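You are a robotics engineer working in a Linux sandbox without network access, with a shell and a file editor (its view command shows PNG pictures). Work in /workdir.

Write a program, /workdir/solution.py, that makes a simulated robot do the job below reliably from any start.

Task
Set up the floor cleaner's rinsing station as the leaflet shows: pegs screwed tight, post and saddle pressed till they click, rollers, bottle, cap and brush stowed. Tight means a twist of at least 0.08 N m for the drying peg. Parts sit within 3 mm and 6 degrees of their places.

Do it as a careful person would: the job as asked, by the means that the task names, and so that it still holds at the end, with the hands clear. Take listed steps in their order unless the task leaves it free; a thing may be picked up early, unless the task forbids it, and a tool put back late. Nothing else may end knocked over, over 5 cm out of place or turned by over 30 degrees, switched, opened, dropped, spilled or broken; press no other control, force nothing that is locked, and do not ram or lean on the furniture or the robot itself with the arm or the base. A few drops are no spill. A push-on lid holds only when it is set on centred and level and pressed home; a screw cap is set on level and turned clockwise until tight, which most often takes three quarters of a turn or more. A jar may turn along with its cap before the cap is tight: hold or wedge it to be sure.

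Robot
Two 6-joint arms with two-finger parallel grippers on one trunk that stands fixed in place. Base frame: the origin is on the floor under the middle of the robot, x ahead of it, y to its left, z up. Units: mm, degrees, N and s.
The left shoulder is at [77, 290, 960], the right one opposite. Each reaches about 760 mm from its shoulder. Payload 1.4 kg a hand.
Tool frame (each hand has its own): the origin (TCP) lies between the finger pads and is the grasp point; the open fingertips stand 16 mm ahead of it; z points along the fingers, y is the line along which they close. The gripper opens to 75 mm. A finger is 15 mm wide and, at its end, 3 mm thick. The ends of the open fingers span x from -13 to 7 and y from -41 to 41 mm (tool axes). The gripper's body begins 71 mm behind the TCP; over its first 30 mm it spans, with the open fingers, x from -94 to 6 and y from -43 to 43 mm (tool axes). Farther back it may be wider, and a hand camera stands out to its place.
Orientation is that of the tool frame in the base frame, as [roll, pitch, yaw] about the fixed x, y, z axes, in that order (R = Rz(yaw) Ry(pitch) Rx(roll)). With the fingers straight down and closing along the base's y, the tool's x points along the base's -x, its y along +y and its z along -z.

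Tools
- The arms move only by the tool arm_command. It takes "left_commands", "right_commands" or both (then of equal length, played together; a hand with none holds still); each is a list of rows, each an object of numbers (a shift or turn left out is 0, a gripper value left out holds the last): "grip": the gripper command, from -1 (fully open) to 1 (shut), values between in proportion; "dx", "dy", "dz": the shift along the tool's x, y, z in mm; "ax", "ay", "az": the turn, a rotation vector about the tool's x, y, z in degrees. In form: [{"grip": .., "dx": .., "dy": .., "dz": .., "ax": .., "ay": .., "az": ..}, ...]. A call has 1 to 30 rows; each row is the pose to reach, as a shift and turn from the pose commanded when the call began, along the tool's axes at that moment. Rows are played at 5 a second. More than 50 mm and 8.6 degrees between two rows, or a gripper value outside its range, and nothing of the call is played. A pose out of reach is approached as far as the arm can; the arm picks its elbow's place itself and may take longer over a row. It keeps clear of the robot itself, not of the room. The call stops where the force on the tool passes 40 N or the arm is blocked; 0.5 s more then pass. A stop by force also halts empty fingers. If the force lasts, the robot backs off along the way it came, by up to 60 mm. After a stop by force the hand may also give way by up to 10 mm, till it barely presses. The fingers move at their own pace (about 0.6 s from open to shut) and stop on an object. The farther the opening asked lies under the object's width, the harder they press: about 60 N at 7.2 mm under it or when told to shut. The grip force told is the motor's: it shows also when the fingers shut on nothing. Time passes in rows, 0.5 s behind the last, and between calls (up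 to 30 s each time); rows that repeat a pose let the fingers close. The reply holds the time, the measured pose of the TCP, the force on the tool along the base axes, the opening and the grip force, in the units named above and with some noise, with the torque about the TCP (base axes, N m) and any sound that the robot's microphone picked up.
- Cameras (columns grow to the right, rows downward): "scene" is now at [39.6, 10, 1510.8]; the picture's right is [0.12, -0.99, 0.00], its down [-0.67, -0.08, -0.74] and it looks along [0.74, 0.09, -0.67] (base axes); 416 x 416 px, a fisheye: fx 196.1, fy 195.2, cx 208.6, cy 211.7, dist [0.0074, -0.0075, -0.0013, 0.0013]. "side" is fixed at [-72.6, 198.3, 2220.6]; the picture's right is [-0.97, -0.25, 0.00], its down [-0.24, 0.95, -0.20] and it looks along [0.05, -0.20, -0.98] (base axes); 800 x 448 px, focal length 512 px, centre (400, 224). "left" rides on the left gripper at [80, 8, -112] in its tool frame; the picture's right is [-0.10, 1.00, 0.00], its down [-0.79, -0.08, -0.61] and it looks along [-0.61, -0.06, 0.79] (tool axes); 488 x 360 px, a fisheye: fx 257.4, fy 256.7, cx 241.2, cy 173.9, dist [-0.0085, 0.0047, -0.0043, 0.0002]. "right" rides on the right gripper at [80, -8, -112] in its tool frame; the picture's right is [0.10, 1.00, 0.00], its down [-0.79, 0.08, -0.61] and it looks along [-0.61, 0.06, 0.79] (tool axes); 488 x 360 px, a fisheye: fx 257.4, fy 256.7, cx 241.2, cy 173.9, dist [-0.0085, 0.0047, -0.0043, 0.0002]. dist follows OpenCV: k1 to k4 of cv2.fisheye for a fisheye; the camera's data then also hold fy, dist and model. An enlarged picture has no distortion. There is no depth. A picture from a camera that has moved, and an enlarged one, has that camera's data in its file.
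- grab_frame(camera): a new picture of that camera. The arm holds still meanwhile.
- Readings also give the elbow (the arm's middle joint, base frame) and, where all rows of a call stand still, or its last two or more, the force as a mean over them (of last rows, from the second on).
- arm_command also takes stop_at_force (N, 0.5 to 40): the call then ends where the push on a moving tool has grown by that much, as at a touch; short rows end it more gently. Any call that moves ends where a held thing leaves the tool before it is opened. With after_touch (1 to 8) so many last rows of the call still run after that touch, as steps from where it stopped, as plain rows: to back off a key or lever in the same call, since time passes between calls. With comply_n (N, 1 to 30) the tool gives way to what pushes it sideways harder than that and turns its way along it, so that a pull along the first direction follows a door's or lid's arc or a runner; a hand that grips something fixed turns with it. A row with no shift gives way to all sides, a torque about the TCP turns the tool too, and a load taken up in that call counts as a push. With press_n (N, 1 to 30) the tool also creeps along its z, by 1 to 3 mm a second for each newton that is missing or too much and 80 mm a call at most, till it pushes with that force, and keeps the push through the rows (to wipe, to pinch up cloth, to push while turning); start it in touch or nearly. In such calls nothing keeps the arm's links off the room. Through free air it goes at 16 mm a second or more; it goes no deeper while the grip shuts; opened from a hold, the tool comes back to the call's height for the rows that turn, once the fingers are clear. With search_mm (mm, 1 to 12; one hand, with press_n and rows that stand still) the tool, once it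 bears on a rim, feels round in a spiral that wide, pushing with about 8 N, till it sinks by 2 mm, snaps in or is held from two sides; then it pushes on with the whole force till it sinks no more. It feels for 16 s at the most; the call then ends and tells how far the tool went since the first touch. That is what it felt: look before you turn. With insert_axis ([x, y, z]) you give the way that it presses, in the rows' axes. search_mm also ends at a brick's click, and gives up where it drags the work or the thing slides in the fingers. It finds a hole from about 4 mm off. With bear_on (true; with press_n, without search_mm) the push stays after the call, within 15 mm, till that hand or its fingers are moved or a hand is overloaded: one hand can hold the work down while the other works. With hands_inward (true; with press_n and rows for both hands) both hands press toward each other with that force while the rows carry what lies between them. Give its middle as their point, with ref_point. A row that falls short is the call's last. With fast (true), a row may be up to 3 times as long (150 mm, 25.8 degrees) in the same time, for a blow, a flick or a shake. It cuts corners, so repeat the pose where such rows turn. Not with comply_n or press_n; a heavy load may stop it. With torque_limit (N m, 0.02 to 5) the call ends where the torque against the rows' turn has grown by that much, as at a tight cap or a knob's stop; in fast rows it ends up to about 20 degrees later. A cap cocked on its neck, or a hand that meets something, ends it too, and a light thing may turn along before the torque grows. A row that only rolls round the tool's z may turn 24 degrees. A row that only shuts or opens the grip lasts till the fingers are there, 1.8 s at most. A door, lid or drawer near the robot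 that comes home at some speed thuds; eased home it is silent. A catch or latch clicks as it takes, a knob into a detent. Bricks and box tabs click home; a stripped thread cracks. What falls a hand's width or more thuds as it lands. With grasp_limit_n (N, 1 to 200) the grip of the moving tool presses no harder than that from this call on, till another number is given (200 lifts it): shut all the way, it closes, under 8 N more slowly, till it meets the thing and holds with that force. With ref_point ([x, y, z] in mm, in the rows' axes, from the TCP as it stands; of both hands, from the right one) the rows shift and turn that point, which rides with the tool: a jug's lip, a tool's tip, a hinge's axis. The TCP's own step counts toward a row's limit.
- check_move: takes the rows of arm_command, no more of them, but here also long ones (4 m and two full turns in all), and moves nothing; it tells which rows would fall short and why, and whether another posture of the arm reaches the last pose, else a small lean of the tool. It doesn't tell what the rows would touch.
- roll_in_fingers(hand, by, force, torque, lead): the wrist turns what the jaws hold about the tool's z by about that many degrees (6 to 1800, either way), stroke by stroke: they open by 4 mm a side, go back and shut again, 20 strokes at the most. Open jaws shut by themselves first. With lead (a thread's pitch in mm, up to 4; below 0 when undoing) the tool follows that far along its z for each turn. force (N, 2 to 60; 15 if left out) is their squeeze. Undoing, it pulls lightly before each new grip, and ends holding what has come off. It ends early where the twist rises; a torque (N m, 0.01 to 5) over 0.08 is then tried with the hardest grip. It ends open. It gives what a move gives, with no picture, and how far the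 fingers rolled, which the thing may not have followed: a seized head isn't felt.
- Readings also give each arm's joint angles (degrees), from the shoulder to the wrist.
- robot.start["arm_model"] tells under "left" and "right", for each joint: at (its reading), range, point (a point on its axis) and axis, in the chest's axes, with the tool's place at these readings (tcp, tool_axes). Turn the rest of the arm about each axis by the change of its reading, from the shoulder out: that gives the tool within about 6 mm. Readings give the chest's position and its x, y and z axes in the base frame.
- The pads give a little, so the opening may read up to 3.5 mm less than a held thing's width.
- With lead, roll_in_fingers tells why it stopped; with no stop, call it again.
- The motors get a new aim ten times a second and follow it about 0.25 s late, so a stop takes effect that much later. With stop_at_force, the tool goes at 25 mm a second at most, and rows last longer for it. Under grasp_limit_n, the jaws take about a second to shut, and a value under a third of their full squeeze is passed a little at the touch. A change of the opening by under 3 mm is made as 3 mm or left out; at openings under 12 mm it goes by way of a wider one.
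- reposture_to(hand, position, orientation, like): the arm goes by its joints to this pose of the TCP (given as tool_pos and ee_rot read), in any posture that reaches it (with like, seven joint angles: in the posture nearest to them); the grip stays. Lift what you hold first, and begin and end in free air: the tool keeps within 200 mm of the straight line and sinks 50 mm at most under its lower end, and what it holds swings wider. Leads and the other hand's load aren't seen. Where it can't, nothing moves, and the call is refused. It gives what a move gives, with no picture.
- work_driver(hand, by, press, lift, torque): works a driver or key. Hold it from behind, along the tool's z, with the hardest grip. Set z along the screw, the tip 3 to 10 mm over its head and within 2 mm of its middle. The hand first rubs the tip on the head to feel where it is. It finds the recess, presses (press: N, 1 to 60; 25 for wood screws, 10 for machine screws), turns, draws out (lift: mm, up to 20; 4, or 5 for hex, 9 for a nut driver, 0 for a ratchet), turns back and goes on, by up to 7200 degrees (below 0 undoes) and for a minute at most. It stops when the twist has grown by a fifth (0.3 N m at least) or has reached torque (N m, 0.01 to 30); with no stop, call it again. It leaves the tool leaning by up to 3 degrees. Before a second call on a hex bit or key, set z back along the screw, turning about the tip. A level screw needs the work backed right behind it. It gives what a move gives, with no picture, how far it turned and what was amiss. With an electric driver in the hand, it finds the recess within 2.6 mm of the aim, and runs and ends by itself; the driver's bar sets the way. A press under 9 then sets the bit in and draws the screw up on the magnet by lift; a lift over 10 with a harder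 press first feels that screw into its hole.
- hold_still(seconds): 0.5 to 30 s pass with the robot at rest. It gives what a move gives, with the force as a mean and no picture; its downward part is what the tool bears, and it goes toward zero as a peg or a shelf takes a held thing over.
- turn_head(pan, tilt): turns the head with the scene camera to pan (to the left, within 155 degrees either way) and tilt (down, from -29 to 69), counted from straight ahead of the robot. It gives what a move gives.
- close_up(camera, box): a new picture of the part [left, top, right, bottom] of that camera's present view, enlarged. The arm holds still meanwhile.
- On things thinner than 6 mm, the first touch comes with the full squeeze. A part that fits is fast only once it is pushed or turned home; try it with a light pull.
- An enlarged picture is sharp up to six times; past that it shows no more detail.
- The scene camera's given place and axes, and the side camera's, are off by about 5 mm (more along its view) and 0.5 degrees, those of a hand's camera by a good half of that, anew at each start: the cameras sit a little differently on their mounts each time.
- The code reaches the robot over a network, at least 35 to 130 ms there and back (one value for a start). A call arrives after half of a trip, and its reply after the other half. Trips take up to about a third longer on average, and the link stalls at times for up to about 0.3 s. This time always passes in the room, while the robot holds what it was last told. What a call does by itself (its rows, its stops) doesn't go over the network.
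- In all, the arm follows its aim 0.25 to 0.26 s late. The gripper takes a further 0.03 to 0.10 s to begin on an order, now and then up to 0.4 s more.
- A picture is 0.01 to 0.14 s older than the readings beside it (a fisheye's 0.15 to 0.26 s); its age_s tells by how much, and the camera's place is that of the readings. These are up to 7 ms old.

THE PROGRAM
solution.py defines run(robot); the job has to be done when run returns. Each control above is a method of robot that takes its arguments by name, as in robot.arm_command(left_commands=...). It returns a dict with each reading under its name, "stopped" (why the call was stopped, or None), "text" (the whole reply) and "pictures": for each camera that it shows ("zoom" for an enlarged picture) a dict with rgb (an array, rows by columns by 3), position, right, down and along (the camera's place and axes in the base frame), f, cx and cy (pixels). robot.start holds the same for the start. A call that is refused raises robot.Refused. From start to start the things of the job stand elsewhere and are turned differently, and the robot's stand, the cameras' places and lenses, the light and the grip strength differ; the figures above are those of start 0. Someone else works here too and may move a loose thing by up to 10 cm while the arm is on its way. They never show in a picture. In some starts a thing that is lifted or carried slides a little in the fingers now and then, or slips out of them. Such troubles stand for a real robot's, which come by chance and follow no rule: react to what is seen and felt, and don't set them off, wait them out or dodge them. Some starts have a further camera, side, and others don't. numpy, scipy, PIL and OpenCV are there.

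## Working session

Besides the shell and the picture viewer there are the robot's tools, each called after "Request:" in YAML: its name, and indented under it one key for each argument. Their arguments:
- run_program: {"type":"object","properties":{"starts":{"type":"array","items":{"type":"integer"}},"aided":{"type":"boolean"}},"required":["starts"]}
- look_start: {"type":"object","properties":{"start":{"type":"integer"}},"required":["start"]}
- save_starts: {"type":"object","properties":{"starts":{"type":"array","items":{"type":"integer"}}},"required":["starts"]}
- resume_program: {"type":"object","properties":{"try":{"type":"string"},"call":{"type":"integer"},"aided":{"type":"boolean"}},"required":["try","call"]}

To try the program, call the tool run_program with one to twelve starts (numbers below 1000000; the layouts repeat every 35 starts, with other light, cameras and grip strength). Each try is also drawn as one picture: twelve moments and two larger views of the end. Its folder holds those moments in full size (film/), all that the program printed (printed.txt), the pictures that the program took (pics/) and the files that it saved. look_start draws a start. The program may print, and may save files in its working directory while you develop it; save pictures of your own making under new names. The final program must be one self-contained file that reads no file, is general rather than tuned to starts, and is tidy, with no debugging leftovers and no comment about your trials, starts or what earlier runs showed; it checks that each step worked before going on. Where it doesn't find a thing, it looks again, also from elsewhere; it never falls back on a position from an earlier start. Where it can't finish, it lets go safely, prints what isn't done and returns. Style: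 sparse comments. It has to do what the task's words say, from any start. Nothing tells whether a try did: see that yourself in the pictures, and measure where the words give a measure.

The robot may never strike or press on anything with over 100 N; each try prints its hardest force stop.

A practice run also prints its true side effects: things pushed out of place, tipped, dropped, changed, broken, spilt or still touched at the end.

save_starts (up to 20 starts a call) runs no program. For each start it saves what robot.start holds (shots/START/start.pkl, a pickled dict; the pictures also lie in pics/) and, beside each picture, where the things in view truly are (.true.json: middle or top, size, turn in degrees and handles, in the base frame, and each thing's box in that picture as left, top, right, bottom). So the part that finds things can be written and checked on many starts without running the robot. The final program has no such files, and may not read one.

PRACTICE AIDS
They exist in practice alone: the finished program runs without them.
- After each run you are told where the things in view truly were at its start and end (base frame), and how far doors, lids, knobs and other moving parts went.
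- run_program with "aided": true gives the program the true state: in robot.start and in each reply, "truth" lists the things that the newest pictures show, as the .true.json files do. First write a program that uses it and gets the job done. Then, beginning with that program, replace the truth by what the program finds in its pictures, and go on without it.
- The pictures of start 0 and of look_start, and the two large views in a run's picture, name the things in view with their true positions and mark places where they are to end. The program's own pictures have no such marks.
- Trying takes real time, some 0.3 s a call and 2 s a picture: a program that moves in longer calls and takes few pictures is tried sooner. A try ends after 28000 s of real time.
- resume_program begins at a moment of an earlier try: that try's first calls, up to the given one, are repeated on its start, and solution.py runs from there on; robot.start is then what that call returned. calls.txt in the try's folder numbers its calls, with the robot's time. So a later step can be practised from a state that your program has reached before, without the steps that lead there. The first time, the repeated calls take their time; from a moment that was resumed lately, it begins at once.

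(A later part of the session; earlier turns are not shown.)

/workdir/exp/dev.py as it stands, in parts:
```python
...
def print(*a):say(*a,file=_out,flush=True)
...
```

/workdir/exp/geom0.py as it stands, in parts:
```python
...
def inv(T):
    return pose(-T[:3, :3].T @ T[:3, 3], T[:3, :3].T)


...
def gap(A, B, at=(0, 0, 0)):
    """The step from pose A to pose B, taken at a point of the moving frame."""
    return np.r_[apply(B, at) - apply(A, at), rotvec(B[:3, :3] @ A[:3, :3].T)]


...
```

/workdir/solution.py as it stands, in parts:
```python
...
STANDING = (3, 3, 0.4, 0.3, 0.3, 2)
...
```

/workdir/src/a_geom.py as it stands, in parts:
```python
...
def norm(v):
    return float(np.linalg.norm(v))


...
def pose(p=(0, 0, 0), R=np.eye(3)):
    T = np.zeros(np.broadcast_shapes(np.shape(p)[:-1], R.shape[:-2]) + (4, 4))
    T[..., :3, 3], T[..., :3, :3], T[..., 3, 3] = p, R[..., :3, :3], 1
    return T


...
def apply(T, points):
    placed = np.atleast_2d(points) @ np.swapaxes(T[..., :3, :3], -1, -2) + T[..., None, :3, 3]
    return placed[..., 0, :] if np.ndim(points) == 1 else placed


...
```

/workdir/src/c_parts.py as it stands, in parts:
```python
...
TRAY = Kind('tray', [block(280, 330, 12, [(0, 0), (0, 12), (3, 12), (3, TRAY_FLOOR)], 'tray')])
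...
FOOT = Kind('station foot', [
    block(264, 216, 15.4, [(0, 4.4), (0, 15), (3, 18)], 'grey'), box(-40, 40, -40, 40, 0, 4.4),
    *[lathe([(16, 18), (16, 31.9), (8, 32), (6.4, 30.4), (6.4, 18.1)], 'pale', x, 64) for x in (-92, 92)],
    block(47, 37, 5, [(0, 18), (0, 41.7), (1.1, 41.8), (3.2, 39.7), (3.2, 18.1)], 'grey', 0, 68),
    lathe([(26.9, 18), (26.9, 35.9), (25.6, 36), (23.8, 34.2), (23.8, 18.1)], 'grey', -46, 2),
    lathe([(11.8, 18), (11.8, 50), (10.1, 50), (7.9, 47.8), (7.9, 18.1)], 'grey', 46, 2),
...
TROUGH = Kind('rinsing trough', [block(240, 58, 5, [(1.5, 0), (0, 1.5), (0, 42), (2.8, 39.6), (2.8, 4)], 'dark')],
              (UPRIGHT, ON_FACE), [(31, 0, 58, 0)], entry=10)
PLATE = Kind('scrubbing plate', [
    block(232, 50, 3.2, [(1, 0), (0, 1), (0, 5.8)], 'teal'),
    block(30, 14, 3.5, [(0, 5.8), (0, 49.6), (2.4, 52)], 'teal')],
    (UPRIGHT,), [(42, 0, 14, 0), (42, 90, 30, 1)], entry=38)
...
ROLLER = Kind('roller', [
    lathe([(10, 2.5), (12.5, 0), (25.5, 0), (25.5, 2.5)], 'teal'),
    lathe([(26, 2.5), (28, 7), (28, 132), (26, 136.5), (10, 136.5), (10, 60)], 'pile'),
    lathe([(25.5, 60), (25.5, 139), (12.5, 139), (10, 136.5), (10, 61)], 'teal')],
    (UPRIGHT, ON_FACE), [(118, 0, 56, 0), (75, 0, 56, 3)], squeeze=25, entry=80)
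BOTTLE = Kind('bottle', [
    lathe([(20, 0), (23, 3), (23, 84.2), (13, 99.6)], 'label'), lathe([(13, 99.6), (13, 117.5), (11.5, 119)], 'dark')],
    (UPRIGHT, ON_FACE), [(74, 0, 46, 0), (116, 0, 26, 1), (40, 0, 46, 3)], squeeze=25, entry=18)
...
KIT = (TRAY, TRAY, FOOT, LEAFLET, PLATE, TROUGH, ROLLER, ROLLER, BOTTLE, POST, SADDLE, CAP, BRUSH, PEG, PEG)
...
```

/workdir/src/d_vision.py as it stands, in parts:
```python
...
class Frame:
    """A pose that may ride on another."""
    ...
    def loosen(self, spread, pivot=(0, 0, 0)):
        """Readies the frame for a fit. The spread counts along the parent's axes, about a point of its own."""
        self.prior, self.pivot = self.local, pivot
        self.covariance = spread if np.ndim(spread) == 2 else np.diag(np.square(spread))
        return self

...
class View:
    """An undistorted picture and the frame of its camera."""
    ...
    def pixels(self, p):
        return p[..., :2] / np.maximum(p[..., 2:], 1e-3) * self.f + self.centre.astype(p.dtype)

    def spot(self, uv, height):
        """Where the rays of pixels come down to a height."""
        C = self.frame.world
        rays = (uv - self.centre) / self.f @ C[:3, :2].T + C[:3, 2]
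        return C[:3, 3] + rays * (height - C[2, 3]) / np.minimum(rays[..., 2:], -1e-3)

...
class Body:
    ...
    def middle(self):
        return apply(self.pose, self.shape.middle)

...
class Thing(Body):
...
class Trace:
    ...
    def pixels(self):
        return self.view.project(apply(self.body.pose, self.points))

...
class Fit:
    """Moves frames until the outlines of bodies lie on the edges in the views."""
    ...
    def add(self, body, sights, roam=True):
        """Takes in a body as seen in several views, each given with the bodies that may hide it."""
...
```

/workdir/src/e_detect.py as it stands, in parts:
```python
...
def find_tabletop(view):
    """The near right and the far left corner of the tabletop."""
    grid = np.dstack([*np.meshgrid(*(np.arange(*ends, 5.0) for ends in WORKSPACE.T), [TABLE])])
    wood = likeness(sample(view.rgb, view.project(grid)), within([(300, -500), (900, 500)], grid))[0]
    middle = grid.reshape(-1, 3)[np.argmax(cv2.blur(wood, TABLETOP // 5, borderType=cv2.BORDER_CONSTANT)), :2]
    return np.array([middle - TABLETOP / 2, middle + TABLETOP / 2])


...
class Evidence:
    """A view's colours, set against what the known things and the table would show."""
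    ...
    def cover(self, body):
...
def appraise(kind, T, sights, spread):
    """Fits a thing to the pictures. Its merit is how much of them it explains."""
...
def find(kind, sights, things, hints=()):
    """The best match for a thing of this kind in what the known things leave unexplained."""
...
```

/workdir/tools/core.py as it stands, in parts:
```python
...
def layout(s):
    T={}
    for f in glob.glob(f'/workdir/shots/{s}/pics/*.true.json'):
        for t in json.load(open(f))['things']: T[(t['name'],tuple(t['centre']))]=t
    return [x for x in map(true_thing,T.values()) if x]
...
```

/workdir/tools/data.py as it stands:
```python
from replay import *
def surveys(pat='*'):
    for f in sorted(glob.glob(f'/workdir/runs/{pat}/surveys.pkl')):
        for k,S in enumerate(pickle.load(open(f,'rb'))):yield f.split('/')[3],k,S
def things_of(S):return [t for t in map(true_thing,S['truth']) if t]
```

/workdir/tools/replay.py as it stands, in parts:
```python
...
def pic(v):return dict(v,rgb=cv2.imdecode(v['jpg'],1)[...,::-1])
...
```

View /workdir/runs/014_start12/film.png

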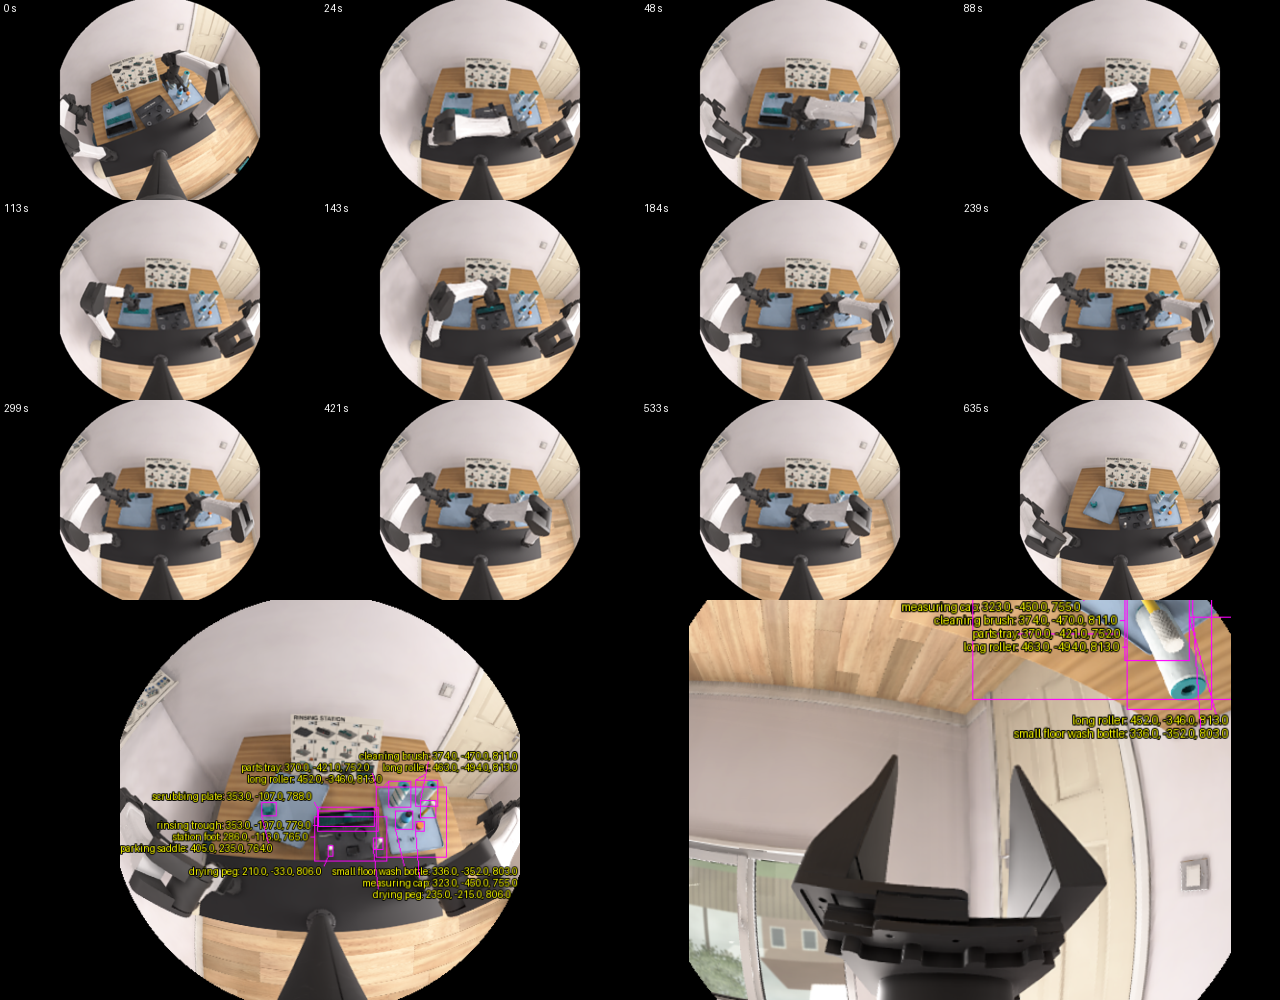

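```bash
cd /workdir && cat > tools/det2.py <<'E'
from data import *
from multiprocessing import Pool
def one(a):
    run,k,S=a;v=View(pic(S),Frame(S['cam']));ts=layout(int(run.split('start')[1])%35) or things_of(S)
    top=find_tabletop(v);ev=Evidence(v,top,[]);things=[];out=f'{run[9:]:3}'
    for kind in KIT:
        m=find(kind,[ev],things);t=Thing(kind,m.pose);things.append(t);ev.cover(t)
        out+=f' {kind.name.split()[-1][:3]} '+'/'.join('%.0f'%(100*x) for x in (m.merit,m.colour,m.support))
    def resid():
        P=[(t,min([x for x in ts if x.kind is t.kind],key=lambda x:norm(x.middle-t.middle),default=None)) for t in things]
        P=[(t,x) for t,x in P if x and norm(x.middle-t.middle)<30];A=np.array([t.middle[:2] for t,x in P])@(1,1j);B=np.array([x.middle[:2] for t,x in P])@(1,1j)
        w=np.array([t.kind is not TRAY for t,x in P]);A-=A[w].mean();B-=B[w].mean();r=(B*A.conj())[w].sum();d=abs(A*r/abs(r)-B)
        return ' '.join('%.0f'%x for x in d)+' rms %.1f'%np.sqrt((d[w]**2).mean())
    out+='\n    resid '+resid();cam=v.frame.local;old=[t.pose for t in things]
    for use in ((FOOT,PLATE,TROUGH,ROLLER,BOTTLE),(FOOT,TRAY),):
        fit=Fit([v.frame.loosen((.01,.01,6,.5,.5,.01))]+[t.frame.loosen((20,20,.2,.1,.1,2)) for t in things if t.kind in use])
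        for t in things:
            if t.kind in use:fit.add(t,[(v,things)],roam=False)
        for t in things:t.frame.local=appraise(t.kind,t.pose if t.kind in use else pose(v.spot(v.pixels(apply(inv(cam),t.middle)),t.middle[2])-t.middle)@t.pose,[type('E',(),dict(view=v,bodies=[x for x in things if x is not t],score=ev.score))],STANDING).pose
        out+='\n    resid '+resid()+str(gap(cam,v.frame.local)[2:5]);v.frame.local=cam
        for t,T in zip(things,old):t.frame.local=T
    out+='\n    false'
    for kind in dict.fromkeys(KIT):
        m=find(kind,[ev],things);out+=f' {kind.name.split()[-1][:3]} '+'/'.join('%.0f'%(100*x) for x in (m.merit,m.colour,m.support))
    return out
if __name__=='__main__':
    for o in Pool(2).map(one,[a for a in surveys(sys.argv[1]) if a[1]==0],1):print(o)
E
time ./py tools/det2.py '014*'
```

```text
1   tra 159/85/55 tra 110/43/53 foo 214/87/60 lea 136/89/71 pla 152/77/66 tro 125/62/53 rol 127/42/71 rol 124/41/70 bot 98/27/66 pos 150/68/70 sad 107/49/53 cap 129/56/63 bru 71/28/58 peg 94/39/66 peg 96/39/68
    resid 4 3 0 0 3 1 1 1 1 1 1 1 1 1 rms 1.2
    resid 3 3 0 0 3 1 1 1 1 1 0 1 1 1 rms 1.2[ 0.97 -0.08  0.06]
    resid 3 3 1 3 3 1 1 1 2 3 1 1 1 1 rms 1.8[4.44 0.3  0.31]
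    false tra 92/-1/70 foo 111/-7/66 lea 10/-1/34 pla 0/0/0 tro 19/-40/56 rol 35/-10/65 bot 23/-5/60 pos 32/-7/70 sad 52/-23/70 cap 0/0/0 bru 29/-16/62 peg 53/58/59
12  tra 142/62/58 tra 121/41/57 foo 178/101/47 lea 126/83/60 pla 164/86/66 tro 143/73/55 rol 116/35/69 rol 115/26/74 bot 94/27/65 pos 142/68/64 sad 120/46/54 cap 118/46/63 bru 68/27/55 peg 80/30/62 peg 70/24/58
    resid 2 4 2 2 4 3 3 2 3 4 1 2 2 2 rms 2.7
    resid 3 4 1 0 0 1 0 1 0 1 0 0 1 1 rms 0.6[-5.51 -0.17 -0.06]
    resid 3 2 1 0 1 1 1 1 1 3 1 0 2 1 rms 1.3[-4.46  0.35 -0.23]
    false tra 79/-2/76 foo -48/8/9 lea 14/-2/36 pla 0/0/0 tro 66/24/48 rol 15/-23/52 bot 0/1/0 pos 68/46/38 sad 46/-6/56 cap 0/0/0 bru 37/0/61 peg 51/63/58
2   tra 105/49/48 tra 113/41/54 foo 189/65/59 lea 136/111/71 pla 134/68/60 tro 115/69/45 rol 123/45/67 rol 112/35/67 bot 110/44/64 pos 137/60/66 sad 129/54/56 cap 93/21/63 bru 68/29/55 peg 92/48/58 peg 82/40/56
    resid 5 3 0 3 5 2 2 2 4 4 3 3 2 2 rms 3.0
    resid 1 2 1 0 1 1 0 0 1 0 1 0 0 0 rms 0.5[6.03 0.16 0.04]
    resid 4 2 0 2 4 1 2 1 3 3 2 2 2 2 rms 2.4[ 1.28 -0.01  0.01]
    false tra 78/-3/69 foo 110/-9/61 lea -3/-1/23 pla 27/-7/52 tro 17/-25/48 rol 30/-13/51 bot 26/-8/46 pos 53/13/51 sad 65/2/57 cap 0/0/0 bru 10/-24/47 peg 45/27/37
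35  tra 140/76/51 tra 120/41/57 foo 211/70/64 lea 145/115/76 pla 168/73/76 tro 133/76/50 rol 107/26/69 rol 83/7/66 bot 90/24/64 pos 156/68/71 sad 125/54/55 cap 111/44/60 bru 66/29/53 peg 77/30/59 peg 80/37/57
    resid 4 2 0 1 2 0 2 2 1 2 1 2 1 1 rms 1.5
    resid 3 2 1 0 0 1 1 1 1 0 1 1 1 1 rms 0.6[4.   0.08 0.1 ]
    resid 4 2 1 1 2 0 2 2 1 3 1 2 1 1 rms 1.6[-0.23 -0.05  0.01]
    false tra 88/-2/76 foo 123/-8/64 lea 2/-7/32 pla 0/0/0 tro 30/-0/46 rol 25/-35/74 bot 9/-62/49 pos 56/3/59 sad 68/2/53 cap 0/0/0 bru 11/-20/59 peg 11/16/22
4   tra 125/65/49 tra 121/42/57 foo 197/89/55 lea 134/89/68 pla 162/70/74 tro 126/63/52 rol 123/44/68 rol 119/40/67 bot 113/45/65 pos 136/61/65 sad 102/41/51 cap 122/53/61 bru 74/30/58 peg 94/40/65 peg 93/41/64
    resid 5 1 1 1 1 2 1 1 2 2 1 2 0 1 rms 1.3
    resid 3 3 1 0 0 1 1 0 1 0 0 1 1 1 rms 0.6[ 2.38  0.02 -0.02]
    resid 6 1 2 3 4 4 2 1 3 2 3 4 1 1 rms 2.6[-4.64  0.38 -0.22]
    false tra 86/-3/69 foo 93/-8/56 lea 1/-1/27 pla 0/0/0 tro 47/-2/48 rol 36/-9/54 bot 18/-5/52 pos 42/10/51 sad 43/-20/62 cap 0/0/0 bru 27/-10/57 peg 53/60/55
5   tra 175/87/61 tra 114/39/56 foo 217/83/62 lea 147/111/78 pla 168/75/75 tro 135/66/55 rol 130/48/69 rol 123/43/68 bot 88/26/62 pos 131/43/73 sad 122/58/52 cap 138/56/68 bru 58/12/60 peg 81/37/58 peg 83/38/58
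    resid 2 3 1 0 1 0 1 0 0 0 0 1 0 0 rms 0.5
    resid 2 3 1 0 0 1 1 0 1 1 0 1 0 0 rms 0.5[ 0.42  0.02 -0.02]
    resid 2 2 1 0 0 1 1 1 1 1 0 1 0 0 rms 0.6[-0.12  0.01 -0.11]
    false tra 94/-2/66 foo 115/-5/62 lea 8/-1/32 pla 39/-5/72 tro 51/-4/52 rol 14/-26/45 bot 34/-21/65 pos 58/4/60 sad 69/1/54 cap 0/0/0 bru 3/-53/43 peg 21/4/36
6   tra 139/71/53 tra 103/42/51 foo 215/77/63 lea 147/119/76 pla 159/72/73 tro 122/64/51 rol 109/37/64 rol 101/28/64 bot 106/40/64 pos 115/39/65 sad 122/52/53 cap 123/50/63 bru 77/30/61 peg 89/43/58 peg 89/44/59
    resid 5 1 1 1 3 0 1 0 1 1 1 1 0 0 rms 1.1
    resid 3 2 1 1 2 0 1 0 1 2 0 1 1 0 rms 0.9[ 2.41 -0.07 -0.01]
    resid 4 2 1 2 1 0 0 1 2 3 0 1 2 2 rms 1.5[5.   0.31 0.27]
    false tra 74/-1/63 foo 127/-6/64 lea -16/-1/12 pla 26/0/68 tro 20/-8/41 rol 18/-47/69 bot 21/-19/53 pos 48/3/53 sad 40/-10/56 cap 1/4/0 bru 0/0/0 peg 11/10/26
7   tra 155/83/54 tra 126/49/57 foo 199/77/60 lea 151/115/81 pla 168/71/77 tro 130/66/53 rol 114/46/62 rol 70/11/56 bot 94/30/63 pos 124/46/67 sad 122/50/55 cap 123/49/64 bru 60/19/56 peg 91/40/63 peg 87/44/58
    resid 3 1 1 1 1 1 1 0 2 2 2 1 1 1 rms 1.2
    resid 3 2 0 0 1 1 1 0 0 1 1 0 0 0 rms 0.5[ 1.1   0.02 -0.16]
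    resid 3 3 1 1 1 0 2 0 1 1 1 1 1 1 rms 0.9[0.64 0.1  0.01]
    false tra 88/-0/71 foo 112/-9/64 lea 1/-2/27 pla 14/-13/49 tro 54/-10/54 rol 15/-24/55 bot 36/-21/65 pos 62/5/58 sad 28/-12/51 cap 0/0/0 bru 12/-1/39 peg 15/18/23
8   tra 122/65/48 tra 109/39/54 foo 197/76/59 lea 118/111/57 pla 159/67/75 tro 129/73/50 rol 122/47/65 rol 101/36/60 bot 98/33/63 pos 129/48/68 sad 112/50/50 cap 78/59/65 bru 82/32/63 peg 102/47/65 peg 98/43/66
    resid 5 2 2 6 4 5 5 4 5 5 5 5 3 2 rms 4.3
    resid 1 3 1 0 0 0 1 1 0 1 0 0 0 0 rms 0.6[11.45 -0.21  0.13]
    resid 4 1 2 4 3 4 4 3 4 3 4 4 2 2 rms 3.2[ 0.53 -0.01 -0.21]
    false tra 67/-3/61 foo 115/-7/63 lea -9/-1/19 pla 0/0/0 tro 21/-2/47 rol 23/19/30 bot 23/-13/48 pos 11/-30/54 sad 49/-4/58 cap 0/0/0 bru 6/11/22 peg 74/72/26
9   tra 151/84/53 tra 115/40/56 foo 175/80/51 lea 141/105/77 pla 154/72/70 tro 136/70/54 rol 125/41/71 rol 117/39/67 bot 94/33/60 pos 140/62/67 sad 99/46/50 cap 124/53/62 bru 74/28/59 peg 111/49/69 peg 100/45/65
    resid 2 3 1 2 2 2 2 1 2 3 1 1 2 1 rms 2.0
    resid 3 3 0 1 1 1 1 1 1 1 0 1 1 1 rms 0.8[-1.26  0.01  0.17]
    resid 2 3 1 2 2 2 2 1 2 2 1 1 2 1 rms 1.6[-0.44  0.08  0.02]
    false tra 74/-1/64 foo 75/-9/53 lea 14/-9/43 pla 18/-4/54 tro 12/-2/39 rol 23/-21/63 bot 29/-23/65 pos 64/22/50 sad 66/0/60 cap 0/0/0 bru 10/-33/47 peg 49/-5/83
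real	1m36.539s
user	3m5.427s
sys	0m0.957s
```

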